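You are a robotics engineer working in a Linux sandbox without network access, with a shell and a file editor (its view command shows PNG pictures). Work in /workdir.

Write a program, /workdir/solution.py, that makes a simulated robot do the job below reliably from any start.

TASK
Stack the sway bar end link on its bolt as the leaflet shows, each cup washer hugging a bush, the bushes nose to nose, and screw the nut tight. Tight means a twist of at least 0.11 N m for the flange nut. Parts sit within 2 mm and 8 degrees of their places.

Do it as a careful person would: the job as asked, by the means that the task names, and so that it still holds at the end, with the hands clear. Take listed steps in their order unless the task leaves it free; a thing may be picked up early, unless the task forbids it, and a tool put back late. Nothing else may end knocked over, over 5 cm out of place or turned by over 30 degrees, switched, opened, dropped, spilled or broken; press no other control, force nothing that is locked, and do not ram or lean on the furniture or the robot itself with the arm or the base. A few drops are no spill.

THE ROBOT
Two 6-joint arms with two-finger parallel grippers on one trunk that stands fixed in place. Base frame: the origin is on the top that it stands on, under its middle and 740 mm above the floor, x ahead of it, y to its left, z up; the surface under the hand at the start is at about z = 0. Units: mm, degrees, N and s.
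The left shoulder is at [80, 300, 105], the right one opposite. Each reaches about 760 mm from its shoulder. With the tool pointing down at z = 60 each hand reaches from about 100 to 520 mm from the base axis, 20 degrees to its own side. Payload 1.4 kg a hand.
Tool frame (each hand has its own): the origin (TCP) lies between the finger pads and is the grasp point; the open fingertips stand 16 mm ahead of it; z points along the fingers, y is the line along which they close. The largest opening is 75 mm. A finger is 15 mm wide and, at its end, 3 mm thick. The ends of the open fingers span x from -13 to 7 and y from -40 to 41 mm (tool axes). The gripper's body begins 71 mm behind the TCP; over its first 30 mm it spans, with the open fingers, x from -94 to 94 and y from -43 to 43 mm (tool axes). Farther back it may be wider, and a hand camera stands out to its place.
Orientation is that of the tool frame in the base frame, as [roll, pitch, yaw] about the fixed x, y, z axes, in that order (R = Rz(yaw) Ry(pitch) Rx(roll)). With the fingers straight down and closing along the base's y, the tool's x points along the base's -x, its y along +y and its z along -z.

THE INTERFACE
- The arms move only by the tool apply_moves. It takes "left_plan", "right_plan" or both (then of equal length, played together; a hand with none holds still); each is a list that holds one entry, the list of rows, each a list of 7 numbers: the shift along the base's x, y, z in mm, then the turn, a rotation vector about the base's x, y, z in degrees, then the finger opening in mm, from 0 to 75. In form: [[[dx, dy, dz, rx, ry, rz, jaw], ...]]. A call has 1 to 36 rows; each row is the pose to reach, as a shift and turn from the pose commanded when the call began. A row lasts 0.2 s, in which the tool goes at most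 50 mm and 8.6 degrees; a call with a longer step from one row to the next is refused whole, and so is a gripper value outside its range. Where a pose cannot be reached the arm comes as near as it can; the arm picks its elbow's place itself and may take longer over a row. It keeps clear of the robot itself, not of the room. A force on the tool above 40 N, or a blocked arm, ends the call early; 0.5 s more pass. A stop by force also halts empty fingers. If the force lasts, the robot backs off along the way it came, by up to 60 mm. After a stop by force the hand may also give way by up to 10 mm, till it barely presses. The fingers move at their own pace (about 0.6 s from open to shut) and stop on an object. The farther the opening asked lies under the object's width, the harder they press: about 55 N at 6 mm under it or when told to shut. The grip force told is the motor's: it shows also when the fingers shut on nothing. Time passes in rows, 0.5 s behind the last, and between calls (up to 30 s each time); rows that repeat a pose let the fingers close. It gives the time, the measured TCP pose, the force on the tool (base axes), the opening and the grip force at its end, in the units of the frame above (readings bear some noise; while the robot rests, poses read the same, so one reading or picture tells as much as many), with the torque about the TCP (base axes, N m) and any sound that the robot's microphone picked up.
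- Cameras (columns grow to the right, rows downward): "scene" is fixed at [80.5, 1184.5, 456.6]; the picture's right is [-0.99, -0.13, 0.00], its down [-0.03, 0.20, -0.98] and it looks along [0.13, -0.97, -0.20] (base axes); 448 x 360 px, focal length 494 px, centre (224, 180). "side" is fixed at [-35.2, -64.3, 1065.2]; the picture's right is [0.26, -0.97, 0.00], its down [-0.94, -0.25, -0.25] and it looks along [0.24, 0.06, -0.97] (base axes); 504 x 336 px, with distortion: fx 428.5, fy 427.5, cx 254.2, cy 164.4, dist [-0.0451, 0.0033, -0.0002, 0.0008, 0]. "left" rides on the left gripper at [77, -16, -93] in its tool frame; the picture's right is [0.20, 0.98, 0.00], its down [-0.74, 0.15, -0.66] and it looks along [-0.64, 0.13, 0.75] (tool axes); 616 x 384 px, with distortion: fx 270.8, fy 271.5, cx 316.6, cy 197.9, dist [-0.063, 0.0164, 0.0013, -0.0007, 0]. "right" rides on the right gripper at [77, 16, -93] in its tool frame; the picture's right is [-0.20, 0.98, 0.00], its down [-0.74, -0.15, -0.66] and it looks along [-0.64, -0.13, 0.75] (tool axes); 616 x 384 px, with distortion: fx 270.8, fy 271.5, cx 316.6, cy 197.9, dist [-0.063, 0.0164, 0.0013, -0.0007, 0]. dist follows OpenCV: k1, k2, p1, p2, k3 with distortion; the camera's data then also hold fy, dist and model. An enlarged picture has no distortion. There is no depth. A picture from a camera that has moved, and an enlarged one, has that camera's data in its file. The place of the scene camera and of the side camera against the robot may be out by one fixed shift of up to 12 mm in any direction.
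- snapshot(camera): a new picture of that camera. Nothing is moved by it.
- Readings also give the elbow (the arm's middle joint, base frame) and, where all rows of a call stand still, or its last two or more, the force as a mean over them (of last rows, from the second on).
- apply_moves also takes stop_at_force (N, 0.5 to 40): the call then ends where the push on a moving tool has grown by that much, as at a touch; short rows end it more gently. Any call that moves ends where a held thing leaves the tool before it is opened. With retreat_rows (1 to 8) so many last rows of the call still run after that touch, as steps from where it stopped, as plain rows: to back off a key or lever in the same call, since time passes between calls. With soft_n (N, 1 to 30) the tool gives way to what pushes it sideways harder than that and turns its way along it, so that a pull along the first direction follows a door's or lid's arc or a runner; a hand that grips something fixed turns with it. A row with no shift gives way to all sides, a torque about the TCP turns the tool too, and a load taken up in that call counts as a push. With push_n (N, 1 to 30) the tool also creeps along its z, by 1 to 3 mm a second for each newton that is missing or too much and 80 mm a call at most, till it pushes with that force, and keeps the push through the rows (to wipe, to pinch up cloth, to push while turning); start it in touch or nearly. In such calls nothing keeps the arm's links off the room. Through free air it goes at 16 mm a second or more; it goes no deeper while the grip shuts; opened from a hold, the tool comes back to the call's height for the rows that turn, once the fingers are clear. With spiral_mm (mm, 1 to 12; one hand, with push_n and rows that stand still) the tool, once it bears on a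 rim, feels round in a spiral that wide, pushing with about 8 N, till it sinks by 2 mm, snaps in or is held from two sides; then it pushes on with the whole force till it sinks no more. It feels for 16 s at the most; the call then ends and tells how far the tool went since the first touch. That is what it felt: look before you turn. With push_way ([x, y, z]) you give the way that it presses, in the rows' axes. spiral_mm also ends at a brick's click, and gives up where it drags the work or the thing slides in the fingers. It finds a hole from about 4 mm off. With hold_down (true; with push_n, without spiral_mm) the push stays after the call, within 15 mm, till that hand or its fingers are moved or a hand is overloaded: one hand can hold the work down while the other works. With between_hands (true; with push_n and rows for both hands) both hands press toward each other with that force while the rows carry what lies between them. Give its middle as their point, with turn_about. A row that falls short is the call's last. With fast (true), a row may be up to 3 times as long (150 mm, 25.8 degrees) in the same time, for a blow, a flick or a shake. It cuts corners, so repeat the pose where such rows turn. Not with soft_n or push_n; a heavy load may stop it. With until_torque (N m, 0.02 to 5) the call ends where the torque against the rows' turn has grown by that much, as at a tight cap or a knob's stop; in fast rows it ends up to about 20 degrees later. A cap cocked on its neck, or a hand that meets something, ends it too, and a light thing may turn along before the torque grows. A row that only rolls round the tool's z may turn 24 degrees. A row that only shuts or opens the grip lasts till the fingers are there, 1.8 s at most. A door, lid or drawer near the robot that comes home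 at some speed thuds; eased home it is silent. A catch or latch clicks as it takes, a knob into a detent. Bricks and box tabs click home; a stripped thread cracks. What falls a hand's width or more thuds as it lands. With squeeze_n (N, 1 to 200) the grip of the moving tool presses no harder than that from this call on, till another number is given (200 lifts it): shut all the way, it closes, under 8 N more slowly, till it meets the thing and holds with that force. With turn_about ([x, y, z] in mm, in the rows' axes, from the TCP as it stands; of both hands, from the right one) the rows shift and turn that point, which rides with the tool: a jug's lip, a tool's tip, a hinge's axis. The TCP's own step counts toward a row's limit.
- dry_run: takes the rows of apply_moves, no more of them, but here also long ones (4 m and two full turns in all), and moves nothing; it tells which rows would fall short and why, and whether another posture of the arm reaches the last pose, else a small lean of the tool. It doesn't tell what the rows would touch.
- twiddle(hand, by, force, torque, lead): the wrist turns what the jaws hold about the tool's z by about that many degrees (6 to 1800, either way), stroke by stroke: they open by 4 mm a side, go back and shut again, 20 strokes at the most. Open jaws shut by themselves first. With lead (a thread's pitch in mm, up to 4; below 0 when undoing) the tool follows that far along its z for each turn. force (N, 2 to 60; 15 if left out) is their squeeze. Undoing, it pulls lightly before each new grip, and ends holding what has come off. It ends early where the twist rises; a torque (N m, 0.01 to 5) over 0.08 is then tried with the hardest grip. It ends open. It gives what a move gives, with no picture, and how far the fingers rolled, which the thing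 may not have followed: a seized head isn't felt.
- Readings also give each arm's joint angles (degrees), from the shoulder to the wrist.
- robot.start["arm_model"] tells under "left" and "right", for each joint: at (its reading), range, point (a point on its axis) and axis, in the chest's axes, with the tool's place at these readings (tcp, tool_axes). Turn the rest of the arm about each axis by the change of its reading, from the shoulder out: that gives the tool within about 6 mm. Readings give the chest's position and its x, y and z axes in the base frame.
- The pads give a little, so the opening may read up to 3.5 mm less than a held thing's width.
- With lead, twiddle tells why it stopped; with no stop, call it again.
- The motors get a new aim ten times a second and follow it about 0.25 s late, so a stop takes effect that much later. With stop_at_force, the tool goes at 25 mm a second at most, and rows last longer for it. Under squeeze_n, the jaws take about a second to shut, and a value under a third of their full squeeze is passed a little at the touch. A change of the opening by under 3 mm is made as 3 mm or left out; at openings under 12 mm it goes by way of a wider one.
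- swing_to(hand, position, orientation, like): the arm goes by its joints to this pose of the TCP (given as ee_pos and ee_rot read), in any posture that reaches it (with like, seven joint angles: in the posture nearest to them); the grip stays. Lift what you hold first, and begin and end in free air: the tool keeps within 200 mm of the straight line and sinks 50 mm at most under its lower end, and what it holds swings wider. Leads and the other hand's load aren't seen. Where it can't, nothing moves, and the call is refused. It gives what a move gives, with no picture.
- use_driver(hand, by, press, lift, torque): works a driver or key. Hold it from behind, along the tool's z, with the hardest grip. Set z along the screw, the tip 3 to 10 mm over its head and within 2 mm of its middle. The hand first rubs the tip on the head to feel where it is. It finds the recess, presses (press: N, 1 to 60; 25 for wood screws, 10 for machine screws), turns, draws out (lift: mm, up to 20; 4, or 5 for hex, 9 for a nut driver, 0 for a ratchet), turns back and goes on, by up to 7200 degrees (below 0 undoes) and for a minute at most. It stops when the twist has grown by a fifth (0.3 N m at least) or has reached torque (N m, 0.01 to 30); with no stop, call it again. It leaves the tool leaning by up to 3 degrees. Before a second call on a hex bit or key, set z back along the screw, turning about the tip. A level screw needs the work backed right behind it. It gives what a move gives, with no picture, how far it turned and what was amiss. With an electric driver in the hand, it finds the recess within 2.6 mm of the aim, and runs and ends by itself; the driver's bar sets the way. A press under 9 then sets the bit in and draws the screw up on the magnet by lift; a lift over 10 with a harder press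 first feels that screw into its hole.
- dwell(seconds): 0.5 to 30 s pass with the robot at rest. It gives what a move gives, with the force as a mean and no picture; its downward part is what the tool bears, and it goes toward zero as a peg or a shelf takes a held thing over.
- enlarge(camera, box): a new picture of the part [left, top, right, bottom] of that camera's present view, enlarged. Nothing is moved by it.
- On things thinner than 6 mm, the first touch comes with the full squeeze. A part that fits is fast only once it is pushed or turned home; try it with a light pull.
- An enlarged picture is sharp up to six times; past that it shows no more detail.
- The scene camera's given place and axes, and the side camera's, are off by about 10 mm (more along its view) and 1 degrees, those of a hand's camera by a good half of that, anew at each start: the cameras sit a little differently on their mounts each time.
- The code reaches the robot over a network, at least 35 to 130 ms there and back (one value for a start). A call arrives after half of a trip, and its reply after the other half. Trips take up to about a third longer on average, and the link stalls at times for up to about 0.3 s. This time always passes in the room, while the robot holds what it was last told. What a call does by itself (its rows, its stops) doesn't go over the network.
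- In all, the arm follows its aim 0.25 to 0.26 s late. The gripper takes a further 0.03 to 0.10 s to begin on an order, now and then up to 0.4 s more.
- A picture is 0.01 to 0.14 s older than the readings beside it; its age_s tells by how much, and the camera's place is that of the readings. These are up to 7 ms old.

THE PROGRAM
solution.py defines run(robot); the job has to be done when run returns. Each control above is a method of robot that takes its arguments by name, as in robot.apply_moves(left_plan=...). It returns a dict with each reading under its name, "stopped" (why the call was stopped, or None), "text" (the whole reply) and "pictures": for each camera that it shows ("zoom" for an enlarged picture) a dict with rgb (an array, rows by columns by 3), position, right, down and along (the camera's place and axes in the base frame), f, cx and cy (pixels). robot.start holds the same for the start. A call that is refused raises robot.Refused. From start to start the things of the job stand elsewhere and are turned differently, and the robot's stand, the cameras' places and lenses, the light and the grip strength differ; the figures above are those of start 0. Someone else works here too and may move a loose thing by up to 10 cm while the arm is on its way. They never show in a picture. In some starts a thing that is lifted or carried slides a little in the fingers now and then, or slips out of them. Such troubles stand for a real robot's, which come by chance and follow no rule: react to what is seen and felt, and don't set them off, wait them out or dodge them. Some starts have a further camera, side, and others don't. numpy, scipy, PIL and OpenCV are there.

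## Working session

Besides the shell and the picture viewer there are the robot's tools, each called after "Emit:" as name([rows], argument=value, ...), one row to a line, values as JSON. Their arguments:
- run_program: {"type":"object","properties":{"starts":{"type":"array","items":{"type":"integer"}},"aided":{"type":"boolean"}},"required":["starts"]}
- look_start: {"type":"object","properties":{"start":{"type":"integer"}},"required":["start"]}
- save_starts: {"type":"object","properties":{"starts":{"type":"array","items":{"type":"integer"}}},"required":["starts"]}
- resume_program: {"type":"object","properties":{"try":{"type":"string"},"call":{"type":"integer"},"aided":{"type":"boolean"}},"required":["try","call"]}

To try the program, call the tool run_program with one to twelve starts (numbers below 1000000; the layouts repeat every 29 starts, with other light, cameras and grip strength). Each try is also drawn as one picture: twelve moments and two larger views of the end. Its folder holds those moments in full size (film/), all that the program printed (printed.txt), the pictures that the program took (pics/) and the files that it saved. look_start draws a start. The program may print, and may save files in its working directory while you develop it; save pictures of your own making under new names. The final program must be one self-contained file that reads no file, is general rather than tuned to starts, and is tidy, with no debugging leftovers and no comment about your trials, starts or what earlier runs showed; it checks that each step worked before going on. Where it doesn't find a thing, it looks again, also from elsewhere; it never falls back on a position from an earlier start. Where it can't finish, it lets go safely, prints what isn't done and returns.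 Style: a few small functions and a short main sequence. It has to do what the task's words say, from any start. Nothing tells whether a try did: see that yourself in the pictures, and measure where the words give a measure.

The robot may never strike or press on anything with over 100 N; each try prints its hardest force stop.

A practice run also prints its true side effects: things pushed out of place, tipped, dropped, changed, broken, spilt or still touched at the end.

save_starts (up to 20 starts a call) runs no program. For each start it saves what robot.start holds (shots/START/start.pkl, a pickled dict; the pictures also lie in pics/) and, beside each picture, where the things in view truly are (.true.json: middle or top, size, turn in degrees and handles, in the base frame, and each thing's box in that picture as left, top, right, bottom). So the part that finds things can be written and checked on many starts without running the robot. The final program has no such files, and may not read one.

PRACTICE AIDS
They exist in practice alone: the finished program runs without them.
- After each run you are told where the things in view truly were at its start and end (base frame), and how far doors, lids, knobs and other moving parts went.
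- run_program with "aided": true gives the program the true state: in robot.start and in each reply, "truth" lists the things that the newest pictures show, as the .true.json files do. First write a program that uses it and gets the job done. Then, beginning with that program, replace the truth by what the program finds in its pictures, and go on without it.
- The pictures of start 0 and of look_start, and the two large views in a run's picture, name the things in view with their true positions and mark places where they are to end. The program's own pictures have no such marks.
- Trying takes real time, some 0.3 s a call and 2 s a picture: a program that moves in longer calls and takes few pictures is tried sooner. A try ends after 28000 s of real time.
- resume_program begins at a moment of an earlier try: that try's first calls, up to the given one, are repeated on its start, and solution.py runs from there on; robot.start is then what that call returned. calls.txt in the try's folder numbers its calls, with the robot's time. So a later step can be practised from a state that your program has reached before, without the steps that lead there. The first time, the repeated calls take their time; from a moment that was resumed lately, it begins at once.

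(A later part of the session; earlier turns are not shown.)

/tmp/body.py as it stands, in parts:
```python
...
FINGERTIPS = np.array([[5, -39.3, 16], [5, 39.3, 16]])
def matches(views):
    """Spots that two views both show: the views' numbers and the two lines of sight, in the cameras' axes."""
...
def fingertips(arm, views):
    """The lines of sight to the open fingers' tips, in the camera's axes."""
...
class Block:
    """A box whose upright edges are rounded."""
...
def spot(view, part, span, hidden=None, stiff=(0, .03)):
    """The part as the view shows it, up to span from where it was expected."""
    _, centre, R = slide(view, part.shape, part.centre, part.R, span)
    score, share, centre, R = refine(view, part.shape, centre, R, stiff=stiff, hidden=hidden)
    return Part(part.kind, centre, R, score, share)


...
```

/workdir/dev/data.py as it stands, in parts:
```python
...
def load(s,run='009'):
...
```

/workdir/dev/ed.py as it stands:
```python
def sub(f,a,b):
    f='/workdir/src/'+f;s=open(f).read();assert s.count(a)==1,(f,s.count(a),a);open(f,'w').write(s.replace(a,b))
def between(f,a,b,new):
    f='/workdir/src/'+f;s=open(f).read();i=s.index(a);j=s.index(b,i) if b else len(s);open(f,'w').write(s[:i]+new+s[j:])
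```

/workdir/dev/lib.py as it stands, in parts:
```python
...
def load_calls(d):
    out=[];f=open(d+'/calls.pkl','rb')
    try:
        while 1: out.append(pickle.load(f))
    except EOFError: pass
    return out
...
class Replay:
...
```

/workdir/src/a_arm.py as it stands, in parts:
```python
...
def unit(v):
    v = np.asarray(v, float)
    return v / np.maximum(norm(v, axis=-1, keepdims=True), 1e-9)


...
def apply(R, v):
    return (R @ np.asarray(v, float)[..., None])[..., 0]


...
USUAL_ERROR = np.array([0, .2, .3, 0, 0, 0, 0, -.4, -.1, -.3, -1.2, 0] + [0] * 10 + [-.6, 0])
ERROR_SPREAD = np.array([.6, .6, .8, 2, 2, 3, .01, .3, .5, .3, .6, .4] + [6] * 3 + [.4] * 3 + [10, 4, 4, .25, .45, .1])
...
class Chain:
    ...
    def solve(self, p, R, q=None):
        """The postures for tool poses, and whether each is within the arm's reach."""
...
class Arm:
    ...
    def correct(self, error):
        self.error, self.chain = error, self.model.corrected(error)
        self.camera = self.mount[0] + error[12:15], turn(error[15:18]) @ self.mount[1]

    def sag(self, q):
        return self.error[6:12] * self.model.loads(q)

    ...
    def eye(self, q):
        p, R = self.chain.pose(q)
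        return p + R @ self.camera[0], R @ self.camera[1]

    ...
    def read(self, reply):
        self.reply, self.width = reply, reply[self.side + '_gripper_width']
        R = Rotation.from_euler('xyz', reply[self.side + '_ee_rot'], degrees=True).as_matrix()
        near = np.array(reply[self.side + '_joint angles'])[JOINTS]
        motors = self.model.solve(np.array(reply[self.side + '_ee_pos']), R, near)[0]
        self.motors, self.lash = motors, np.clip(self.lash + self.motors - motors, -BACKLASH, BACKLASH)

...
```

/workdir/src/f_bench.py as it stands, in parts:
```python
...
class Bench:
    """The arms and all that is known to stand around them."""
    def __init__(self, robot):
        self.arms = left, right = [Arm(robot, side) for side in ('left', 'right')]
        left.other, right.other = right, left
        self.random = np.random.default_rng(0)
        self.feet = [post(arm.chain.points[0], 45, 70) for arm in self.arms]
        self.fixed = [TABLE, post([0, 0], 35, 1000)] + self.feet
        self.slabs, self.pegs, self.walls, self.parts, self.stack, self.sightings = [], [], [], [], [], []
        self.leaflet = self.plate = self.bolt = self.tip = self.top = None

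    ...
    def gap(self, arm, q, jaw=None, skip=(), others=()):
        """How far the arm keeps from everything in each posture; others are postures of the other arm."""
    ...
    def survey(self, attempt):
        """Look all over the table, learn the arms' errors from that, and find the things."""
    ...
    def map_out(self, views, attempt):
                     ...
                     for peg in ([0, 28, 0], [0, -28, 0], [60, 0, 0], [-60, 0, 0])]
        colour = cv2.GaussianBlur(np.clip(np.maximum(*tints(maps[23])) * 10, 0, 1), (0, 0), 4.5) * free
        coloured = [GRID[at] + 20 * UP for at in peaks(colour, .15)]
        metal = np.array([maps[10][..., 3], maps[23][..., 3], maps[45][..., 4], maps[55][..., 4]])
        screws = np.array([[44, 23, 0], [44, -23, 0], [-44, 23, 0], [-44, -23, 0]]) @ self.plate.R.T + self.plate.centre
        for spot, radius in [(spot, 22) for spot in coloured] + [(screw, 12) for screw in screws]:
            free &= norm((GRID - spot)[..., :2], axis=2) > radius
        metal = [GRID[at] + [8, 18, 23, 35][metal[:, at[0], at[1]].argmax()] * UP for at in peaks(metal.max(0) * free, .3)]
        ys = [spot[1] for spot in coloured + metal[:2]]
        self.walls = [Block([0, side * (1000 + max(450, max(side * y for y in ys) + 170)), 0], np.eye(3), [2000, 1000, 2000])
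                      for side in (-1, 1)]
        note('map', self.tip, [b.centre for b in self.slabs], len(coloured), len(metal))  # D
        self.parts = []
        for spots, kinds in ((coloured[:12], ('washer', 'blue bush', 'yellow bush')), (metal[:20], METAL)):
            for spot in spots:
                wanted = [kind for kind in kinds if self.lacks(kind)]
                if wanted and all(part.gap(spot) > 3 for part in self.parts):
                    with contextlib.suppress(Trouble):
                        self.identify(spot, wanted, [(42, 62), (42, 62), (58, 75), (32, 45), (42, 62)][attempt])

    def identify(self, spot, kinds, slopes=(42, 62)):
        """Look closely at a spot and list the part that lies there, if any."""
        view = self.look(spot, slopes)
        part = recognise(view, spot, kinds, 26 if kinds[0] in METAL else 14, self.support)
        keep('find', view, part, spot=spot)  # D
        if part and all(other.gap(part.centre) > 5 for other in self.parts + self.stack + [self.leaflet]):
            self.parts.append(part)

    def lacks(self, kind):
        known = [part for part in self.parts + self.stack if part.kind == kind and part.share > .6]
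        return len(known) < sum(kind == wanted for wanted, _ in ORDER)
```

View /workdir/runs/030_start70/film.png

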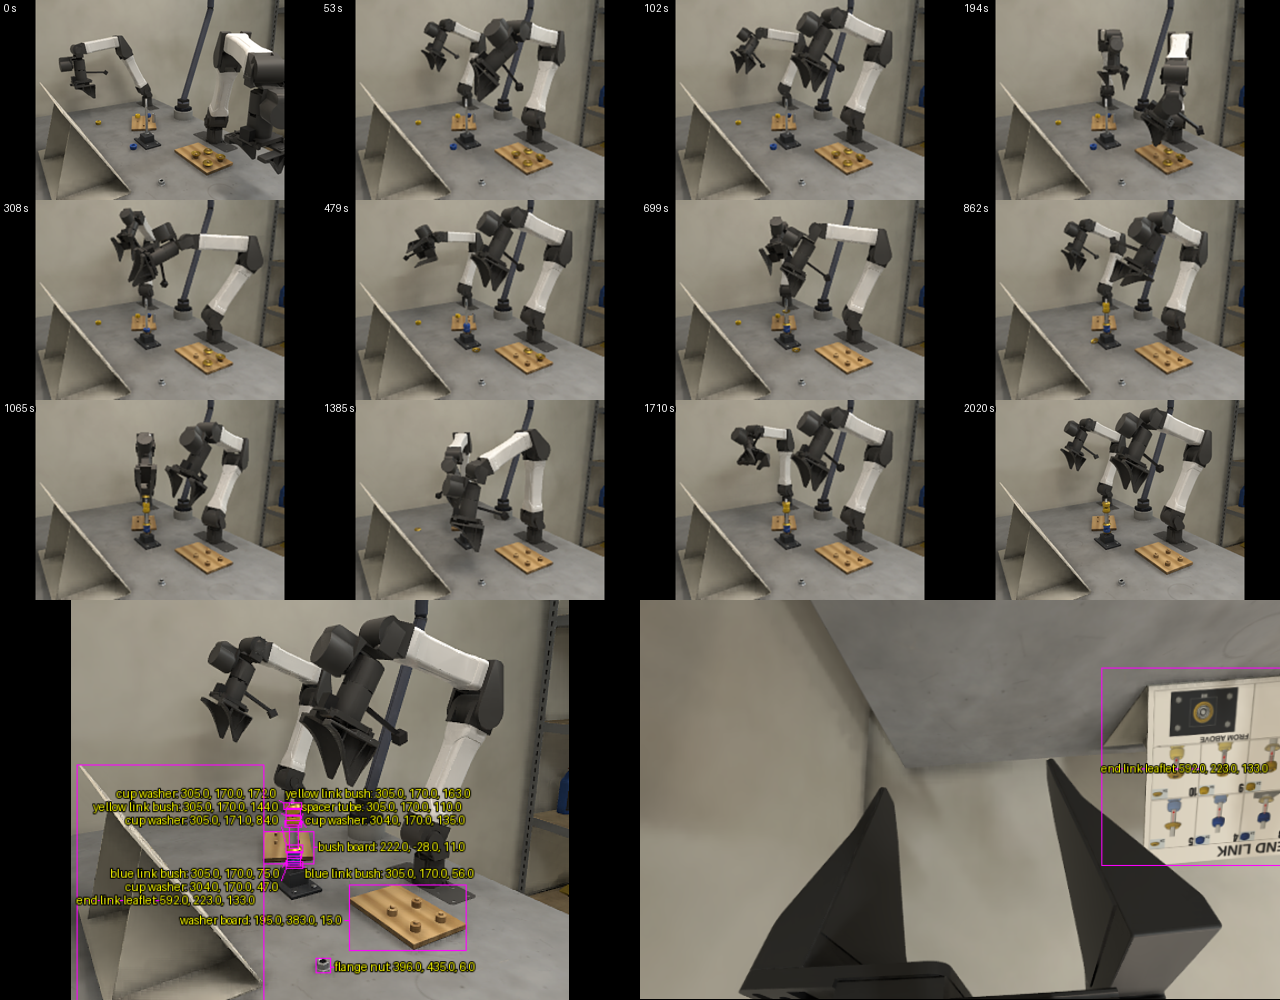

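```bash
cd /workdir; cat > /tmp/e.py <<'E'
exec(open('/workdir/dev/ed.py').read())
f='/workdir/src/f_bench.py'
sub(f,"""        self.slabs, self.pegs, self.walls, self.parts, self.stack, self.sightings = [], [], [], [], [], []
""","""        self.walls = [Block([0, y, 0], np.eye(3), [2000, 1000, 2000]) for y in (-1450, 1450)]
        self.slabs, self.pegs, self.parts, self.stack, self.sightings = [], [], [], [], []
""")
sub(f,"""        ys = [spot[1] for spot in coloured + metal[:2]]
        self.walls = [Block([0, side * (1000 + max(450, max(side * y for y in ys) + 170)), 0], np.eye(3), [2000, 1000, 2000])
                      for side in (-1, 1)]
""","""        for spot in coloured + metal[:2]:
            self.make_room(spot)
""")
sub(f,"""            self.parts.append(part)

""","""            self.parts.append(part)
            self.make_room(part.centre)

    def make_room(self, spot):
        \"\"\"Walls are feared to either side, but not within a hand's room of a thing.\"\"\"
        for wall in self.walls:
            wall.centre[1] += np.sign(wall.centre[1]) * max(0, 170 - wall.gap(spot))

""")
E
python /tmp/e.py; head -3 runs/030_start56/log.txt | cut -c1-300; for d in runs/030_start*; do echo $d; head -3 $d/log.txt | cut -c1-250; done | head -60
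```

```text
[62 7] calibrated 4355 0.29 [ 0.28 -0.04  0.18 -0.17 -0.23 -0.    1.05  0.05  0.76  0.04  0.05  0.02] 
 [[ 0.87 -0.07  0.24 -2.78  2.24  2.16  0.   -0.46 -0.02 -0.57 -1.33  0.33  6.1  -3.71 -9.48  0.56  0.75 -0.06 -8.89  4.43  7.8  -0.01  0.67 -0.02]
 [ 0.6   0.17  1.04 -0.28  0.68  0.52  0.    0.02 -0.2  -0.7  -0.87 -0.29  5.36 -1.27 -0.58  0.5  -0.34 -0.6   8.88 -4.43 -7.8  -0.31 -1.9   0.02]]
runs/030_start181
[62 8] calibrated 6548 0.21 [ 0.19 -0.09  0.11 -0.53 -0.07 -0.3   0.13 -0.45 -0.14 -0.43 -0.   -0.29] 
 [[ -0.51  -0.29  -0.06  -5.86  -2.88  -0.68   0.    -0.56  -0.17  -0.25  -0.99  -0.53   0.85  -1.99  -4.14   0.02   0.15  -0.14 -14.62   2.04   0.78   0.13  -0.34   0.01]
 [ -1.03  -0.19   0.81   1.77  -1.02   2.94   0.    -0.51  -0.14  -0.26  -1.17  -0.4    7.67   4.17  -8.94   0.45   0.18   0.19  14.65  -2.04  -0.78  -0.16  -0.87  -0.03]]
runs/030_start210
[62 8] calibrated 5882 0.21 [ 0.45 -0.27  0.24 -0.23 -0.21 -0.03  0.52  0.07  0.39 -0.13 -0.03 -0.09] 
 [[ -0.51  -0.05  -0.13  -5.92  -2.83  -0.53   0.    -0.5   -0.19  -0.34  -1.21  -0.77  -3.92  -2.9    5.33   0.18  -0.74  -0.34 -14.34   2.52   1.03   0.06  -0.43   0.01]
 [ -1.02   0.05   0.63   1.76  -0.98   3.13   0.    -0.25  -0.14  -0.25  -1.05  -0.51   6.12  -0.66  -2.3   -0.11   0.11   0.31  14.33  -2.52  -1.03  -0.1   -0.77  -0.03]]
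runs/030_start49
[62 8] calibrated 5214 0.18 [-0.01 -0.85 -0.21  0.01 -0.09  0.05  0.16 -0.21  0.02 -0.28  0.06 -0.21] 
 [[ 0.4   0.55  0.06  4.43  2.18  0.8   0.   -0.42  0.06 -0.12 -0.73 -0.73 -6.32  2.55  2.49 -0.57  0.51  0.12  4.12 -0.74 -1.83  0.16 -0.3  -0.01]
 [ 0.55  0.92  0.05  1.98  1.   -1.17  0.   -0.43 -0.2  -0.08 -1.15 -0.51 11.25 -0.15 -9.43  0.5   0.27 -0.21 -4.11  0.73  1.84 -0.08 -0.9   0.02]]
runs/030_start50
[62 8] calibrated 6563 0.19 [ 0.01  0.18  0.04 -0.02  0.04 -0.03  0.64 -0.06  0.35 -0.27 -0.08 -0.15] 
 [[ -0.38   0.5   -1.02  -0.99  -2.42   0.31   0.    -0.33  -0.32  -0.12  -1.    -0.57 -11.53  -2.52   5.09   0.36  -0.17   0.34   4.94   0.17  -2.86   0.29  -0.53   0.01]
 [ -0.21   0.15   0.15  -3.41   0.97  -4.98   0.    -0.52  -0.25  -0.59  -1.5    0.04  -7.19   6.86   1.43   0.42  -0.11   0.06  -4.95  -0.17   2.86  -0.18  -0.67  -0.01]]
runs/030_start51
[62 7] calibrated 4012 0.2 [-1.12 -0.13 -0.79 -2.03  0.04 -1.41  0.39  0.12  0.29 -0.49  0.04 -0.3 ] 
 [[-0.18 -0.14  0.46 -1.03 -1.63  1.56  0.   -0.4  -0.16 -0.38 -1.44 -0.16 -0.11 -0.29  4.6  -0.02  0.24  0.32 -4.79  2.61  0.53  0.05 -0.43  0.  ]
 [-0.34  0.86 -0.27  2.22 -0.71 -1.6   0.   -0.36 -0.32 -0.22 -1.09 -0.27 -5.28 -0.89 -1.66  0.23 -0.03  0.23  4.77 -2.6  -0.53 -0.07 -0.77 -0.01]]
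runs/030_start52
[62 8] calibrated 5271 0.18 [ 0.13  0.07  0.1  -0.15 -0.04 -0.08  0.66  0.09  0.43 -0.13  0.03 -0.09] 
 [[ 0.14  0.42 -0.12  1.9   0.88  2.56  0.   -0.14 -0.28 -0.23 -0.95 -0.37  2.99  0.81 -1.13 -0.19 -0.    0.24  4.   -0.43 -2.77  0.14 -0.33 -0.  ]
 [ 0.3   1.17  0.29 -0.06  0.99 -5.62  0.   -0.3  -0.05 -0.53 -1.31  0.06 -8.85 -5.24  4.74  0.14 -0.6   0.03 -4.03  0.43  2.77 -0.02 -0.88  0.01]]
runs/030_start53
[62 8] calibrated 6050 0.18 [ 0.04 -0.15  0.   -0.15  0.23 -0.23  0.79  0.98  0.92  0.32 -0.02  0.2 ] 
 [[ 0.43  0.54 -0.61  1.03  2.3   2.59  0.   -0.3  -0.07 -0.25 -0.94 -0.4   1.67 -4.61  2.3   0.69  0.26 -0.48  1.38  2.51  0.68 -0.15 -0.18 -0.01]
 [ 0.47  0.6  -0.38 -1.62 -0.17 -0.05  0.   -0.17 -0.39 -0.37 -1.07 -0.18 -5.57 -4.05 -2.97  0.68  0.41 -0.9  -1.37 -2.52 -0.68  0.12 -1.02  0.01]]
runs/030_start55
[62 8] calibrated 5920 0.19 [ 0.1   0.01  0.07 -0.13  0.01 -0.09  0.34 -0.35  0.03 -0.99 -0.99 -0.51] 
 [[ 0.1   0.71 -0.67  1.27  1.69 -0.83  0.   -0.24 -0.42 -0.21 -0.91 -0.31 -3.26 -0.67  2.99  0.25  0.17  0.02  8.56 -0.27 -2.8   0.05 -0.99 -0.  ]
 [ 0.41 -0.03 -0.18 -4.09 -0.32 -2.18  0.   -0.61 -0.11 -0.51 -1.53 -0.16  1.3   6.11  1.15  0.4  -0.7   0.03 -8.57  0.28  2.8   0.07 -0.22  0.01]]
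runs/030_start56
[62 7] calibrated 4355 0.29 [ 0.28 -0.04  0.18 -0.17 -0.23 -0.    1.05  0.05  0.76  0.04  0.05  0.02] 
 [[ 0.87 -0.07  0.24 -2.78  2.24  2.16  0.   -0.46 -0.02 -0.57 -1.33  0.33  6.1  -3.71 -9.48  0.56  0.75 -0.06 -8.89  4.43  7.8  -0.01  0.67 -0.02]
 [ 0.6   0.17  1.04 -0.28  0.68  0.52  0.    0.02 -0.2  -0.7  -0.87 -0.29  5.36 -1.27 -0.58  0.5  -0.34 -0.6   8.88 -4.43 -7.8  -0.31 -1.9   0.02]]
runs/030_start57
[62 8] calibrated 6022 0.19 [-0.16 -0.08 -0.12 -0.27  0.22 -0.3   0.12 -0.14 -0.01 -0.15  0.02 -0.1 ] 
 [[  0.08   0.6   -0.42   1.91   0.87  -0.04   0.    -0.16  -0.27  -0.22  -1.15   0.05   1.79  -7.9   -3.85  -0.39   0.01   0.85  -1.42  -0.84   0.42   0.05  -0.51  -0.  ]
 [  0.02   0.47   0.25   1.66  -0.4   -2.76   0.    -0.19  -0.1   -0.4   -1.13  -0.09 -12.96  -1.69  15.13   0.35   0.46  -0.22   1.42   0.84  -0.42  -0.06  -0.69   0.  ]]
runs/030_start70
[62 7] calibrated 4388 0.18 [ 0.06  0.01  0.04 -0.15  0.02 -0.1  -0.    0.09  0.05  0.07 -0.14  0.08] 
 [[ 0.06  0.7   0.1   0.83  0.47 -3.09  0.   -0.41 -0.14 -0.37 -1.15 -0.17  3.81 -3.4  -6.47  0.15 -0.1   0.31  0.35 -1.58  1.45 -0.04 -0.74 -0.  ]
 [ 0.08  0.41  0.    0.98  0.25 -2.87  0.   -0.36  0.04 -0.32 -0.75 -0.1   0.41  2.15  2.93  0.56 -0.46  0.11 -0.36  1.58 -1.45 -0.02 -0.46  0.  ]]
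runs/030_start72
[62 7] calibrated 4275 0.17 [ 0.01 -0.05 -0.   -0.92  0.03 -0.67  0.02 -0.02  0.01 -0.19  0.06 -0.14] 
 [[-0.28  0.99 -0.93  1.88 -1.31 -0.77  0.   -0.47 -0.26 -0.47 -1.44  0.06  2.33 -1.43  5.3   0.08  0.02  0.26  2.1   1.97 -0.91  0.08 -0.27  0.01]
 [-0.21  1.07  0.63 -0.75 -0.97 -1.93  0.   -0.32 -0.02 -0.26 -1.08 -0.47 -2.65  2.35  8.34  0.08 -0.07  0.48 -2.12 -1.97  0.92 -0.04 -0.93 -0.01]]Traceback (most recent call last):
  File "/tmp/e.py", line 3, in <module>
    sub(f,"""        self.slabs, self.pegs, self.walls, self.parts, self.stack, self.sightings = [], [], [], [], [], []
    ~~~^^^^^^^^^^^^^^^^^^^^^^^^^^^^^^^^^^^^^^^^^^^^^^^^^^^^^^^^^^^^^^^^^^^^^^^^^^^^^^^^^^^^^^^^^^^^^^^^^^^^^^^^^^^^^^^^
    ""","""        self.walls = [Block([0, y, 0], np.eye(3), [2000, 1000, 2000]) for y in (-1450, 1450)]
    ^^^^^^^^^^^^^^^^^^^^^^^^^^^^^^^^^^^^^^^^^^^^^^^^^^^^^^^^^^^^^^^^^^^^^^^^^^^^^^^^^^^^^^^^^^^^^^^^^^^^
            self.slabs, self.pegs, self.parts, self.stack, self.sightings = [], [], [], [], []
            ^^^^^^^^^^^^^^^^^^^^^^^^^^^^^^^^^^^^^^^^^^^^^^^^^^^^^^^^^^^^^^^^^^^^^^^^^^^^^^^^^^
    """)
    ^^^^
  File "<string>", line 2, in sub
FileNotFoundError: [Errno 2] No such file or directory: '/workdir/src//workdir/src/f_bench.py'
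```

```bash
cd /workdir; sed -i "s#f='/workdir/src/f_bench.py'#f='f_bench.py'#" /tmp/e.py; python /tmp/e.py; grep -n "make_room\|walls" src/*.py
cat > dev/t_cal56.py <<'E'
exec(open('/workdir/dev/lib.py').read())
d=sys.argv[1]
class Done(Exception): pass
G={}
orig=calibrate
def cal(arms,views):
    G['arms'],G['views']=arms,views; raise Done
calibrate=cal
b=Bench(Replay(d))
try: b.survey(0)
except Done: pass
arms,views=G['arms'],G['views']
i,j,a,b_=matches(views)
orig(arms,views)
eyes, Rs = np.array([view.eye for view in views]), np.array([view.R for view in views])
rays, base = np.array([apply(Rs[i], a), apply(Rs[j], b_)]), eyes[j] - eyes[i]
normals = np.cross(unit(base), rays)
gap = 271 * (normals[0] * rays[1]).sum(1) / np.sqrt((normals ** 2).sum((0, 2)) + 1e-4)
print(len(views),[v.arm.side[0] for v in views])
for k in np.unique(i*100+j):
    m=i*100+j==k
    print(k//100,k%100,m.sum(),'med %.2f'%np.median(np.abs(gap[m])),'signed %.2f'%np.median(gap[m]))
E
python dev/t_cal56.py runs/030_start56 | cut -c1-200
```

```text
src/f_bench.py:28:        self.walls = [Block([0, y, 0], np.eye(3), [2000, 1000, 2000]) for y in (-1450, 1450)]
src/f_bench.py:33:        return self.fixed + self.slabs + self.pegs + self.walls + self.parts + self.stack + [self.bolt]
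src/f_bench.py:201:            self.make_room(spot)
src/f_bench.py:218:            self.make_room(part.centre)
src/f_bench.py:220:    def make_room(self, spot):
src/f_bench.py:222:        for wall in self.walls:
calibrated 4355 0.29 [ 0.28 -0.04  0.18 -0.17 -0.23 -0.    1.05  0.05  0.76  0.04  0.05  0.02] 
 [[ 0.87 -0.07  0.24 -2.78  2.24  2.16  0.   -0.46 -0.02 -0.57 -1.33  0.33  6.1  -3.71 -9.48  0.56  0.75 -0.06 -8.89  4.43  7.8  -0.01  0.67 -0.02]
 [ 0.6   0.17  1.04 -0.28  0.68  0.52  0.    0.02 -0.2  -0.7  -0.87 -0.29  5.36 -1.27 -0.58  0.5  -0.34 -0.6   8.88 -4.43 -7.8  -0.31 -1.9   0.02]]
28 ['l', 'l', 'l', 'l', 'l', 'l', 'l', 'l', 'l', 'l', 'l', 'l', 'l', 'l', 'r', 'r', 'r', 'r', 'r', 'r', 'r', 'r', 'r', 'r', 'r', 'r', 'r', 'r']
1 0 77 med 0.10 signed 0.03
2 0 24 med 0.29 signed 0.09
2 1 33 med 0.26 signed 0.21
3 0 24 med 0.36 signed -0.04
4 0 82 med 0.14 signed -0.08
4 1 55 med 0.24 signed -0.19
4 2 15 med 0.18 signed 0.10
4 3 20 med 0.27 signed -0.16
5 0 25 med 0.29 signed -0.01
5 1 46 med 0.27 signed -0.21
5 2 17 med 0.21 signed 0.20
5 4 67 med 0.18 signed 0.07
6 0 51 med 0.17 signed 0.04
6 1 19 med 0.13 signed 0.02
6 3 33 med 0.21 signed 0.19
6 4 71 med 0.14 signed 0.02
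7 1 30 med 0.16 signed -0.01
7 4 16 med 0.18 signed 0.07
7 5 24 med 0.17 signed 0.03
7 6 15 med 0.40 signed -0.31
8 0 32 med 0.26 signed -0.07
8 1 70 med 0.15 signed -0.08
8 3 45 med 0.26 signed 0.15
8 4 39 med 0.35 signed -0.29
8 5 45 med 0.19 signed -0.06
8 6 56 med 0.43 signed -0.43
8 7 102 med 0.21 signed -0.20
9 0 36 med 0.25 signed 0.18
9 1 48 med 0.09 signed 0.06
9 2 19 med 0.32 signed 0.32
9 3 14 med 0.64 signed -0.15
9 4 24 med 0.11 signed 0.02
9 5 16 med 0.20 signed 0.06
11 0 15 med 0.38 signed 0.13
11 2 14 med 0.25 signed -0.21
11 10 13 med 0.39 signed 0.18
12 0 65 med 0.18 signed -0.02
12 1 43 med 0.19 signed -0.19
12 2 16 med 0.24 signed 0.22
12 3 31 med 0.42 signed 0.32
12 4 151 med 0.16 signed 0.01
12 5 83 med 0.18 signed 0.08
12 6 83 med 0.23 signed 0.21
12 7 26 med 0.13 signed 0.08
12 8 75 med 0.21 signed -0.19
12 9 21 med 0.07 signed 0.02
13 0 52 med 0.21 signed 0.14
13 1 53 med 0.18 signed -0.10
13 4 102 med 0.18 signed 0.08
13 5 94 med 0.13 signed -0.02
13 6 41 med 0.20 signed 0.05
13 8 17 med 0.47 signed -0.36
13 9 40 med 0.14 signed 0.01
13 12 75 med 0.14 signed -0.00
14 0 46 med 1.34 signed 0.16
14 1 15 med 0.37 signed 0.20
14 2 21 med 0.14 signed -0.13
14 4 20 med 0.56 signed -0.04
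14 9 19 med 0.35 signed -0.12
14 10 49 med 16.22 signed -1.22
14 11 16 med 9.29 signed -1.35
14 12 20 med 0.43 signed 0.06
14 13 14 med 0.51 signed 0.21
15 0 15 med 4.24 signed -4.21
15 1 15 med 6.43 signed 5.58
15 3 23 med 16.23 signed 8.28
15 5 14 med 8.81 signed -8.81
15 6 24 med 15.25 signed -7.87
15 9 13 med 17.45 signed -17.06
15 10 40 med 16.73 signed 4.78
15 11 17 med 24.65 signed 22.38
15 14 17 med 0.13 signed -0.00
16 2 19 med 1.33 signed 0.65
16 6 13 med 23.52 signed -19.04
16 9 14 med 0.43 signed 0.35
16 10 37 med 18.59 signed -16.77
16 11 13 med 5.33 signed -1.89
16 12 17 med 0.36 signed -0.01
16 14 33 med 0.30 signed -0.06
17 2 19 med 15.43 signed 11.19
17 7 29 med 26.63 signed -26.63
17 9 17 med 25.95 signed -18.72
17 10 32 med 12.74 signed 5.14
17 11 26 med 10.41 signed -2.98
18 0 24 med 0.24 signed -0.04
18 1 45 med 0.16 signed 0.06
18 4 76 med 0.25 signed -0.12
18 5 66 med 0.19 signed 0.02
18 6 16 med 0.29 signed 0.04
18 7 33 med 0.20 signed 0.20
18 8 46 med 0.24 signed 0.13
18 9 16 med 0.51 signed -0.04
18 12 36 med 0.43 signed 0.05
18 13 42 med 0.18 signed -0.08
18 14 14 med 0.75 signed -0.21
19 0 13 med 6.20 signed -0.61
19 4 17 med 22.05 signed -15.58
19 10 22 med 8.59 signed -2.18
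20 6 13 med 15.92 signed -14.05
20 10 29 med 23.21 signed -7.90
20 11 13 med 11.85 signed -9.55
21 7 13 med 7.75 signed -5.89
21 9 19 med 11.63 signed -1.35
21 10 34 med 31.85 signed 5.60
22 6 18 med 19.08 signed 5.13
22 7 17 med 24.80 signed -24.41
22 9 25 med 21.64 signed 4.56
22 10 56 med 25.43 signed -11.70
22 11 17 med 28.89 signed -17.48
23 2 20 med 11.10 signed -2.50
23 4 24 med 14.78 signed -11.92
23 9 13 med 1.18 signed 0.50
23 12 13 med 1.04 signed 0.21
23 14 15 med 0.23 signed -0.08
23 16 40 med 0.19 signed 0.07
23 18 22 med 17.83 signed 13.28
24 2 17 med 15.15 signed 15.04
24 10 15 med 12.29 signed -11.53
24 11 15 med 6.67 signed 4.80
25 10 14 med 25.19 signed -23.28
25 24 22 med 0.54 signed 0.46
26 4 14 med 6.62 signed 0.21
26 5 13 med 0.41 signed 0.33
26 10 18 med 8.82 signed 0.09
26 11 14 med 0.27 signed 0.21
26 18 35 med 0.27 signed 0.01
26 19 13 med 0.14 signed -0.14
27 0 13 med 0.36 signed 0.14
27 1 21 med 0.33 signed -0.12
27 4 22 med 0.29 signed -0.20
27 5 25 med 0.20 signed 0.15
27 9 16 med 0.35 signed -0.02
27 10 13 med 16.26 signed 5.30
27 12 16 med 0.31 signed -0.31
27 18 19 med 0.21 signed 0.18
27 19 20 med 0.20 signed -0.05
27 23 20 med 0.25 signed 0.23
27 26 46 med 0.17 signed 0.01
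```

```bash
cd /workdir; ls -d runs/02[3-9]_* runs/030_* | tr '\n' ' '; cat > dev/t_cache.py <<'E'
exec(open('/workdir/dev/lib.py').read())
class Done(Exception): pass
G={}
def calibrate(arms,views):
    G['arms'],G['views']=arms,views; raise Done
os.makedirs('dev/cal',exist_ok=True)
for d in sys.argv[1:]:
    out='dev/cal/'+os.path.basename(d)+'.pkl'
    if os.path.exists(out) or not os.path.exists(d+'/calls.pkl'): continue
    try:
        b=Bench(Replay(d)); b.survey(0)
    except Done: pass
    except Exception as e: print(d,repr(e)[:80]); continue
    arms,views=G['arms'],G['views']
    M=matches(views); tips=[fingertips(arm,[v for v in views if v.arm is arm]) for arm in arms]
    for a in arms: a.robot=None; a.reply=None; a.lens=None
    for v in views: v.rgb=v.colours=None
    pickle.dump((arms,views,M,tips),open(out,'wb'))
E
(python dev/t_cache.py runs/030_* runs/02[89]_* > /tmp/a.txt 2>&1 &) ; timeout 500 python dev/t_cache.py runs/02[4-7]_* 2>&1 | tail; sleep 20; cat /tmp/a.txt; ls dev/cal
```

```text
runs/023_start37 runs/024_start37 runs/025_start39 runs/025_start40 runs/025_start41 runs/025_start42 runs/025_start43 runs/025_start44 runs/025_start45 runs/025_start46 runs/025_start47 runs/025_start48 runs/025_start54 runs/025_start65 runs/026_start0 runs/026_start65 runs/027_start65 runs/028_start123 runs/028_start152 runs/028_start65 runs/028_start94 runs/029_start123 runs/029_start152 runs/029_start65 runs/029_start94 runs/030_start181 runs/030_start210 runs/030_start49 runs/030_start50 runs/030_start51 runs/030_start52 runs/030_start53 runs/030_start55 runs/030_start56 runs/030_start57 runs/030_start70 runs/030_start72 runs/024_start37 KeyError('left')
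025_start39.pkl
025_start40.pkl
025_start41.pkl
025_start42.pkl
025_start43.pkl
025_start44.pkl
025_start45.pkl
025_start46.pkl
025_start47.pkl
025_start48.pkl
025_start54.pkl
025_start65.pkl
028_start123.pkl
028_start152.pkl
028_start65.pkl
030_start181.pkl
030_start210.pkl
030_start49.pkl
030_start50.pkl
030_start51.pkl
030_start52.pkl
030_start53.pkl
030_start55.pkl
030_start56.pkl
030_start57.pkl
030_start70.pkl
030_start72.pkl
```

```bash
cd /workdir; sleep 60; python dev/t_cache.py runs/02[0-2]_* 2>&1 | tail -30; ls dev/cal | wc -l; cat > dev/t_cal.py <<'E'
exec(open('/workdir/dev/lib.py').read())
def calib(arms,views,M,tips,cut=None,scales=(20, 10, 5, 2, 1, .7, .5, .4, .3, .3),prune=False):
    i, j, a, b = M
    weight = (1 + np.bincount(i * 100 + j)[i * 100 + j] / 30) ** -.5
    own = [[view for view in views if view.arm is arm] for arm in arms]
    def misses(errors):
        off = []
        for arm, its, rays, error in zip(arms, own, tips, errors.reshape(2, -1)):
            arm.correct(error)
            motors = np.array([view.motors for view in its])
            for view, eye, R in zip(its, *arm.eye(motors + arm.sag(motors))):
                view.eye, view.R = eye, R
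            off.append(np.cross(rays @ arm.camera[1].T, FINGERTIPS - arm.camera[0]))
        eyes, Rs = np.array([view.eye for view in views]), np.array([view.R for view in views])
        rays, base = np.array([apply(Rs[i], a), apply(Rs[j], b)]), eyes[j] - eyes[i]
        normals = np.cross(unit(base), rays)
        gap = 271 * (normals[0] * rays[1]).sum(1) / np.sqrt((normals ** 2).sum((0, 2)) + 1e-4)
        return np.r_[gap, np.ravel(off)], eyes[i], base, rays
    usual, spring = np.tile(USUAL_ERROR, 2), np.tile(ERROR_SPREAD, 2) ** -2.
    errors = usual
    for scale in scales:
        miss = misses(errors)[0]
        J = np.array([misses(errors + step)[0] - miss for step in .01 * np.eye(len(errors))]) * 100
        w=weight
        if cut: w=weight/(1+(miss[:-12]/(cut*scale))**2)**.5
        weighted = J * np.r_[w, np.full(12, 2)] ** 2 / (scale ** 2 + miss ** 2)
        H=weighted @ J.T + np.diag(spring)
        errors = errors - np.linalg.solve(H, weighted @ miss + spring * (errors - usual))
    miss, eyes, base, rays = misses(errors)
    return errors,miss,np.sqrt(np.diag(np.linalg.inv(H))),eyes,base,rays
if __name__=='__main__':
  for f in sorted(glob.glob('dev/cal/'+(sys.argv[1] if len(sys.argv)>1 else '*')+'.pkl'),key=lambda f:int(f.split('start')[1][:-4])%29):
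    D=pickle.load(open(f,'rb')); s=int(f.split('start')[1][:-4]); i,j=D[2][:2]
    for cut in (None,5):
        e,miss,sd=calib(*D,cut=cut)[:3]; ok=np.abs(miss[:-12])<.6; L=np.array([v.arm.side=='left' for v in D[1]])
        print(s%29,s,cut,'in LL/LR/RR',(ok&L[i]&L[j]).sum(),(ok&(L[i]!=L[j])).sum(),(ok&~L[i]&~L[j]).sum(),'out',(np.abs(miss)>3).sum(),'L',e[[1,2,3,4,18,19,20,21,22]],'R',e[24+np.array([1,2,3,4,21,22])])
E
python dev/t_cal.py '*' | cut -c1-200
```

```text
runs/021_start37 KeyError('left')
runs/022_start37 KeyError('left')
40
0 87 None in LL/LR/RR 1018 2356 2037 out 400 L [ 0.18  0.49 -0.19 -0.16 -2.51  0.79  0.24  0.06 -0.6 ] R [ 0.41  0.51  1.18 -1.7  -0.07 -0.61]
0 87 5 in LL/LR/RR 1019 2358 2032 out 401 L [ 0.17  0.54 -0.21 -0.16 -2.51  0.77  0.27  0.06 -0.61] R [ 0.42  0.42  1.23 -1.7  -0.07 -0.59]
1 30 None in LL/LR/RR 2403 1151 495 out 168 L [-0.4   1.17 -2.53  3.04 -6.03 -4.86  2.31 -0.14 -0.33] R [-0.26  0.37  0.09  1.2   0.04 -0.87]
1 30 5 in LL/LR/RR 2402 1152 495 out 168 L [-0.39  1.16 -2.52  3.04 -6.   -4.89  2.33 -0.13 -0.33] R [-0.24  0.36  0.1   1.2   0.04 -0.88]
3 61 None in LL/LR/RR 1388 2310 2153 out 400 L [ 1.16 -0.46  0.5   2.25 -3.49  1.86  0.99 -0.13 -0.39] R [ 1.37 -0.07  1.65  0.91  0.09 -0.81]
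3 61 5 in LL/LR/RR 1387 2309 2153 out 399 L [ 1.16 -0.45  0.49  2.24 -3.49  1.83  0.84 -0.12 -0.4 ] R [ 1.37 -0.04  1.64  0.91  0.09 -0.8 ]
4 33 None in LL/LR/RR 1691 2969 1750 out 329 L [ 0.51  0.49 -1.1  -2.61 -2.42  2.19 -0.38  0.2  -0.98] R [ 0.15  0.4   1.27 -0.6  -0.18 -0.22]
4 33 5 in LL/LR/RR 1691 2968 1748 out 329 L [ 0.49  0.54 -1.13 -2.61 -2.42  2.18 -0.39  0.2  -0.99] R [ 0.14  0.42  1.26 -0.6  -0.18 -0.21]
5 34 None in LL/LR/RR 2139 926 349 out 142 L [ 0.31  0.75 -2.29  0.48 -6.64  0.65  2.33  0.02 -0.72] R [ 0.07  0.23  1.01 -1.03 -0.12 -0.49]
5 34 5 in LL/LR/RR 2139 924 348 out 142 L [ 0.32  0.73 -2.28  0.48 -6.63  0.58  2.4   0.02 -0.7 ] R [ 0.07  0.24  1.01 -1.03 -0.12 -0.51]
6 35 None in LL/LR/RR 2323 2117 892 out 269 L [ 0.37 -0.59 -0.28 -2.25 -0.6   1.67 -1.22  0.12 -0.35] R [ 0.81 -0.3   0.68  2.09 -0.07 -0.85]
6 35 5 in LL/LR/RR 2323 2116 893 out 268 L [ 0.37 -0.56 -0.29 -2.26 -0.61  1.65 -1.24  0.12 -0.35] R [ 0.79 -0.23  0.65  2.09 -0.07 -0.86]
7 123 None in LL/LR/RR 2232 2099 965 out 750 L [ -0.23   0.45  -6.14  -2.86 -14.58   2.66   1.32   0.02  -0.41] R [ 0.15  0.94  1.66 -0.95 -0.08 -0.8 ]
7 123 5 in LL/LR/RR 2233 2101 959 out 751 L [ -0.25   0.5   -6.15  -2.87 -14.59   2.62   1.04   0.03  -0.46] R [ 0.13  0.88  1.69 -0.95 -0.07 -0.75]
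7 181 None in LL/LR/RR 1908 2464 1355 out 319 L [ -0.29  -0.06  -5.86  -2.88 -14.62   2.04   0.78   0.13  -0.34] R [-0.19  0.81  1.77 -1.02 -0.16 -0.87]
7 181 5 in LL/LR/RR 1913 2465 1356 out 319 L [ -0.31  -0.03  -5.86  -2.88 -14.6    2.03   0.65   0.13  -0.34] R [-0.2   0.91  1.72 -1.02 -0.16 -0.87]
7 94 None in LL/LR/RR 1782 2107 1169 out 367 L [  0.07  -0.19  -5.98  -2.9  -14.82   3.66   0.84   0.06  -0.43] R [-0.04  0.76  1.73 -1.03 -0.1  -0.77]
7 94 5 in LL/LR/RR 1784 2107 1167 out 367 L [  0.04  -0.11  -6.    -2.9  -14.79   3.55   0.79   0.07  -0.44] R [-0.05  0.8   1.73 -1.03 -0.1  -0.77]
7 65 None in LL/LR/RR 2020 2169 1133 out 270 L [ -0.16  -0.05  -5.92  -2.95 -14.58   2.67   1.05   0.11  -0.45] R [-0.1   0.92  1.79 -1.01 -0.15 -0.75]
7 65 5 in LL/LR/RR 2020 2169 1133 out 270 L [ -0.17  -0.02  -5.92  -2.96 -14.58   2.63   1.09   0.11  -0.45] R [-0.1   0.91  1.8  -1.01 -0.15 -0.76]
7 152 None in LL/LR/RR 1891 2084 1143 out 353 L [ -0.12   0.    -5.9   -2.89 -14.7    2.87   0.95   0.04  -0.4 ] R [ 0.    0.77  1.77 -1.01 -0.08 -0.8 ]
7 152 5 in LL/LR/RR 1892 2082 1143 out 352 L [ -0.13   0.05  -5.92  -2.89 -14.67   2.82   0.71   0.05  -0.43] R [ 0.    0.76  1.77 -1.01 -0.08 -0.77]
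7 123 None in LL/LR/RR 2147 2122 1009 out 478 L [ -0.39   0.55  -6.08  -2.92 -14.6    1.84   1.34   0.11  -0.38] R [-0.05  1.18  1.57 -1.   -0.16 -0.83]
7 123 5 in LL/LR/RR 2146 2125 1011 out 478 L [ -0.41   0.61  -6.1   -2.93 -14.58   1.86   1.11   0.11  -0.41] R [-0.06  1.23  1.55 -1.   -0.16 -0.8 ]
7 210 None in LL/LR/RR 1711 2129 1205 out 405 L [ -0.05  -0.13  -5.92  -2.83 -14.34   2.52   1.03   0.06  -0.43] R [ 0.05  0.63  1.76 -0.98 -0.1  -0.77]
7 210 5 in LL/LR/RR 1713 2127 1204 out 409 L [ -0.09  -0.04  -5.97  -2.83 -14.33   2.52   0.95   0.06  -0.44] R [ 0.03  0.68  1.74 -0.98 -0.1  -0.76]
7 65 None in LL/LR/RR 1987 2259 1178 out 269 L [ -0.13   0.16  -6.06  -2.89 -14.71   3.07   0.77   0.03  -0.49] R [-0.03  0.76  1.8  -1.   -0.06 -0.71]
7 65 5 in LL/LR/RR 1986 2259 1178 out 269 L [ -0.14   0.17  -6.06  -2.89 -14.72   3.02   0.79   0.03  -0.49] R [-0.04  0.75  1.82 -1.   -0.06 -0.72]
7 65 None in LL/LR/RR 2087 2172 1068 out 216 L [ -0.11   0.11  -6.03  -2.91 -15.04   3.35   0.98  -0.01  -0.45] R [-0.15  0.72  1.85 -1.04 -0.03 -0.76]
7 65 5 in LL/LR/RR 2082 2173 1068 out 216 L [ -0.11   0.14  -6.04  -2.91 -15.06   3.23   0.97  -0.    -0.44] R [-0.17  0.76  1.85 -1.05 -0.04 -0.76]
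7 152 None in LL/LR/RR 1839 2031 1078 out 385 L [  0.2   -0.4   -5.69  -2.86 -15.48   2.67  -0.29   0.11  -0.47] R [-0.13  0.22  2.17 -1.05 -0.1  -0.73]
7 152 5 in LL/LR/RR 1837 2031 1079 out 387 L [  0.17  -0.32  -5.72  -2.86 -15.51   2.53  -0.25   0.12  -0.46] R [-0.18  0.32  2.14 -1.05 -0.11 -0.74]
7 94 None in LL/LR/RR 1769 2111 1191 out 315 L [ -0.16   0.23  -6.09  -2.91 -14.43   2.83   1.76   0.09  -0.44] R [ 0.06  0.39  1.96 -0.99 -0.16 -0.77]
7 94 5 in LL/LR/RR 1769 2111 1191 out 316 L [ -0.1    0.1   -6.04  -2.92 -14.39   3.34   1.09   0.08  -0.52] R [ 0.09  0.37  1.96 -0.99 -0.12 -0.69]
8 37 None in LL/LR/RR 1206 2652 2200 out 271 L [ 1.09  0.01 -0.03 -1.62  5.8   4.55 -2.09 -0.01 -0.96] R [ 0.57 -0.2  -1.15  2.17  0.09 -0.24]
8 37 5 in LL/LR/RR 1207 2652 2201 out 272 L [ 1.08  0.02 -0.04 -1.62  5.8   4.53 -2.02 -0.01 -0.96] R [ 0.57 -0.2  -1.15  2.17  0.09 -0.25]
9 38 None in LL/LR/RR 2215 1999 915 out 451 L [ 0.35 -0.27 -0.1  -1.18  7.74  1.31 -2.33 -0.01 -0.78] R [ 0.71 -0.83 -2.65  1.43  0.11 -0.43]
9 38 5 in LL/LR/RR 2215 2004 909 out 453 L [ 0.36 -0.3  -0.1  -1.18  7.7   1.66 -1.92 -0.03 -0.73] R [ 0.68 -0.7  -2.73  1.42  0.11 -0.48]
10 39 None in LL/LR/RR 1679 2193 1564 out 269 L [ 0.9   0.1   2.29  1.17  2.08  1.74  1.08 -0.19 -0.55] R [ 0.77  0.07  1.28  0.99  0.14 -0.65]
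10 39 5 in LL/LR/RR 1679 2193 1564 out 270 L [ 0.89  0.1   2.29  1.17  2.11  1.66  1.04 -0.18 -0.55] R [ 0.77  0.07  1.29  0.99  0.13 -0.65]
11 40 None in LL/LR/RR 1476 1812 1552 out 293 L [ 1.27  0.32  1.25 -0.1   7.29  5.15  0.03  0.08 -1.06] R [ 0.38 -0.61 -2.08 -1.23 -0.08 -0.14]
11 40 5 in LL/LR/RR 1482 1811 1551 out 297 L [ 1.21  0.05  1.49 -0.12  7.65  4.55 -0.7   0.13 -1.  ] R [ 0.35 -0.54 -2.09 -1.23 -0.1  -0.2 ]
12 41 None in LL/LR/RR 2433 1382 485 out 471 L [ 0.35  1.16  0.27  0.49  1.   -2.17  3.57 -0.   -0.51] R [ 0.35  0.09  0.73  0.23 -0.14 -0.69]
12 41 5 in LL/LR/RR 2431 1381 483 out 471 L [ 0.33  1.21  0.25  0.49  0.82 -2.39  3.54 -0.   -0.55] R [ 0.36 -0.09  0.88  0.24 -0.14 -0.65]
12 70 None in LL/LR/RR 2148 1141 464 out 376 L [ 0.7   0.1   0.83  0.47  0.35 -1.58  1.45 -0.04 -0.74] R [ 0.41  0.    0.98  0.25 -0.02 -0.46]
12 70 5 in LL/LR/RR 2147 1141 464 out 375 L [ 0.7   0.13  0.84  0.48  0.38 -1.72  1.61 -0.03 -0.71] R [ 0.37  0.06  0.96  0.24 -0.04 -0.49]
13 42 None in LL/LR/RR 2522 2110 766 out 305 L [ 0.69 -0.1   3.73 -0.29 11.15 -0.02 -2.7   0.15 -0.86] R [ 0.    0.06 -2.04 -0.42 -0.04 -0.35]
13 42 5 in LL/LR/RR 2521 2107 766 out 306 L [ 0.66 -0.02  3.7  -0.29 11.14 -0.05 -2.55  0.15 -0.84] R [-0.01  0.1  -2.06 -0.42 -0.05 -0.37]
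14 72 None in LL/LR/RR 2266 1181 389 out 161 L [ 0.99 -0.93  1.88 -1.31  2.1   1.97 -0.91  0.08 -0.27] R [ 1.07  0.63 -0.75 -0.97 -0.04 -0.93]
14 72 5 in LL/LR/RR 2266 1180 388 out 161 L [ 0.98 -0.9   1.87 -1.31  2.06  1.95 -0.85  0.07 -0.27] R [ 1.07  0.64 -0.7  -0.97 -0.04 -0.93]
14 43 None in LL/LR/RR 2060 1010 330 out 325 L [ 1.04 -0.89  1.96 -1.41  2.3   2.7  -2.34  0.1  -0.27] R [ 1.01  0.92 -0.95 -0.9  -0.01 -0.93]
14 43 5 in LL/LR/RR 2059 1010 331 out 325 L [ 1.03 -0.84  1.93 -1.42  2.3   2.49 -2.54  0.11 -0.31] R [ 1.03  0.78 -0.83 -0.89 -0.01 -0.89]
15 44 None in LL/LR/RR 1953 818 395 out 306 L [ 0.56 -0.96  2.9  -0.07  1.98  1.58 -1.1   0.08 -0.23] R [ 0.64  0.2   1.07 -0.08 -0.03 -0.98]
15 44 5 in LL/LR/RR 1952 815 397 out 306 L [ 0.56 -0.95  2.89 -0.07  2.04  1.47 -1.08  0.1  -0.22] R [ 0.64  0.19  1.05 -0.09 -0.05 -0.98]
16 45 None in LL/LR/RR 1532 1687 1507 out 219 L [ 0.97 -0.05  2.11  0.39 -0.45  1.83 -0.13  0.13 -0.58] R [ 1.1   0.25  1.56 -2.86 -0.13 -0.62]
16 45 5 in LL/LR/RR 1532 1688 1506 out 219 L [ 0.97 -0.06  2.11  0.39 -0.48  1.84 -0.03  0.12 -0.58] R [ 1.09  0.26  1.55 -2.86 -0.12 -0.62]
17 46 None in LL/LR/RR 1017 2222 1845 out 264 L [ 0.75 -0.24 -0.62 -0.8  -6.39  4.22  1.46  0.11 -0.66] R [ 0.93 -0.64  3.04 -2.4  -0.16 -0.54]
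17 46 5 in LL/LR/RR 1016 2227 1846 out 265 L [ 0.75 -0.22 -0.63 -0.8  -6.35  4.17  1.13  0.12 -0.71] R [ 0.93 -0.65  3.05 -2.4  -0.17 -0.5 ]
18 47 None in LL/LR/RR 1019 1554 1831 out 349 L [ 0.19 -0.7   4.01  0.41  5.05 -0.13 -1.54  0.23 -0.33] R [-0.02  0.24  1.3   1.55 -0.17 -0.88]
18 47 5 in LL/LR/RR 1019 1553 1830 out 349 L [ 0.17 -0.61  3.96  0.41  5.1  -0.1  -1.81  0.25 -0.38] R [-0.01  0.23  1.31  1.55 -0.17 -0.83]
19 48 None in LL/LR/RR 938 2407 2083 out 315 L [ 0.45  0.6   2.85 -1.25 14.19 -0.18 -1.85  0.04 -0.67] R [-0.06  0.18 -3.16  2.74  0.03 -0.54]
19 48 5 in LL/LR/RR 938 2408 2082 out 316 L [ 0.45  0.59  2.86 -1.25 14.21 -0.21 -2.1   0.05 -0.7 ] R [-0.05  0.17 -3.15  2.74  0.03 -0.51]
20 49 None in LL/LR/RR 1150 1886 1578 out 312 L [ 0.55  0.06  4.43  2.18  4.12 -0.74 -1.83  0.16 -0.3 ] R [ 0.92  0.05  1.98  1.   -0.08 -0.9 ]
20 49 5 in LL/LR/RR 1150 1884 1578 out 313 L [ 0.54  0.11  4.4   2.17  4.11 -0.76 -1.92  0.16 -0.31] R [ 0.91  0.08  1.97  1.01 -0.08 -0.9 ]
21 50 None in LL/LR/RR 1687 2484 1618 out 331 L [ 0.5  -1.02 -0.99 -2.42  4.94  0.17 -2.86  0.29 -0.53] R [ 0.15  0.15 -3.41  0.97 -0.18 -0.67]
21 50 5 in LL/LR/RR 1687 2482 1616 out 332 L [ 0.49 -1.   -1.   -2.41  4.87  0.23 -2.5   0.28 -0.49] R [ 0.16  0.16 -3.42  0.97 -0.18 -0.72]
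22 51 None in LL/LR/RR 740 1194 1491 out 290 L [-0.14  0.46 -1.03 -1.63 -4.79  2.61  0.53  0.05 -0.43] R [ 0.86 -0.27  2.22 -0.71 -0.07 -0.77]
22 51 5 in LL/LR/RR 746 1207 1489 out 297 L [ 0.01  0.43 -1.05 -1.61 -4.82  2.66  0.57  0.04 -0.38] R [ 0.88 -0.27  2.21 -0.71 -0.06 -0.82]
23 52 None in LL/LR/RR 1271 1678 1499 out 526 L [ 0.42 -0.12  1.9   0.88  4.   -0.43 -2.77  0.14 -0.33] R [ 1.17  0.29 -0.06  0.99 -0.02 -0.88]
23 52 5 in LL/LR/RR 1273 1679 1501 out 526 L [ 0.42 -0.09  1.89  0.88  3.92 -0.6  -2.41  0.13 -0.28] R [ 1.16  0.29 -0.06  0.99 -0.03 -0.92]
24 53 None in LL/LR/RR 1796 2273 1274 out 331 L [ 0.54 -0.61  1.03  2.3   1.38  2.51  0.68 -0.15 -0.18] R [ 0.6  -0.38 -1.62 -0.17  0.12 -1.02]
24 53 5 in LL/LR/RR 1794 2274 1276 out 333 L [ 0.52 -0.56  1.01  2.31  1.41  2.36  0.48 -0.13 -0.21] R [ 0.57 -0.31 -1.64 -0.16  0.11 -0.99]
25 54 None in LL/LR/RR 2202 2628 1400 out 514 L [ 0.58  0.51  0.18 -0.24 -7.78  0.96  2.89  0.01 -1.09] R [-0.12 -0.31  4.97 -1.76 -0.13 -0.12]
25 54 5 in LL/LR/RR 2203 2631 1397 out 514 L [ 0.57  0.52  0.18 -0.24 -7.77  0.96  2.86  0.01 -1.1 ] R [-0.14 -0.27  4.96 -1.76 -0.12 -0.11]
26 55 None in LL/LR/RR 1528 2030 1600 out 407 L [ 0.71 -0.67  1.27  1.69  8.56 -0.27 -2.8   0.05 -0.99] R [-0.03 -0.18 -4.09 -0.32  0.07 -0.22]
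26 55 5 in LL/LR/RR 1528 2028 1597 out 407 L [ 0.67 -0.57  1.24  1.69  8.49 -0.44 -2.76  0.05 -0.99] R [-0.08 -0.05 -4.14 -0.33  0.06 -0.22]
27 56 None in LL/LR/RR 2155 613 242 out 926 L [-0.07  0.24 -2.78  2.24 -8.89  4.43  7.8  -0.01  0.67] R [ 0.17  1.04 -0.28  0.68 -0.31 -1.9 ]
27 56 5 in LL/LR/RR 2158 618 256 out 932 L [-0.05  0.2  -2.76  2.25 -8.99  2.82  6.61  0.01  0.62] R [ 0.19  1.51 -0.21  0.79 -0.28 -1.84]
28 57 None in LL/LR/RR 1836 2221 1223 out 341 L [ 0.6  -0.42  1.91  0.87 -1.42 -0.84  0.42  0.05 -0.51] R [ 0.47  0.25  1.66 -0.4  -0.06 -0.69]
28 57 5 in LL/LR/RR 1835 2224 1220 out 342 L [ 0.59 -0.4   1.9   0.87 -1.4  -0.97  0.57  0.05 -0.5 ] R [ 0.51  0.16  1.7  -0.39 -0.07 -0.7 ]
```

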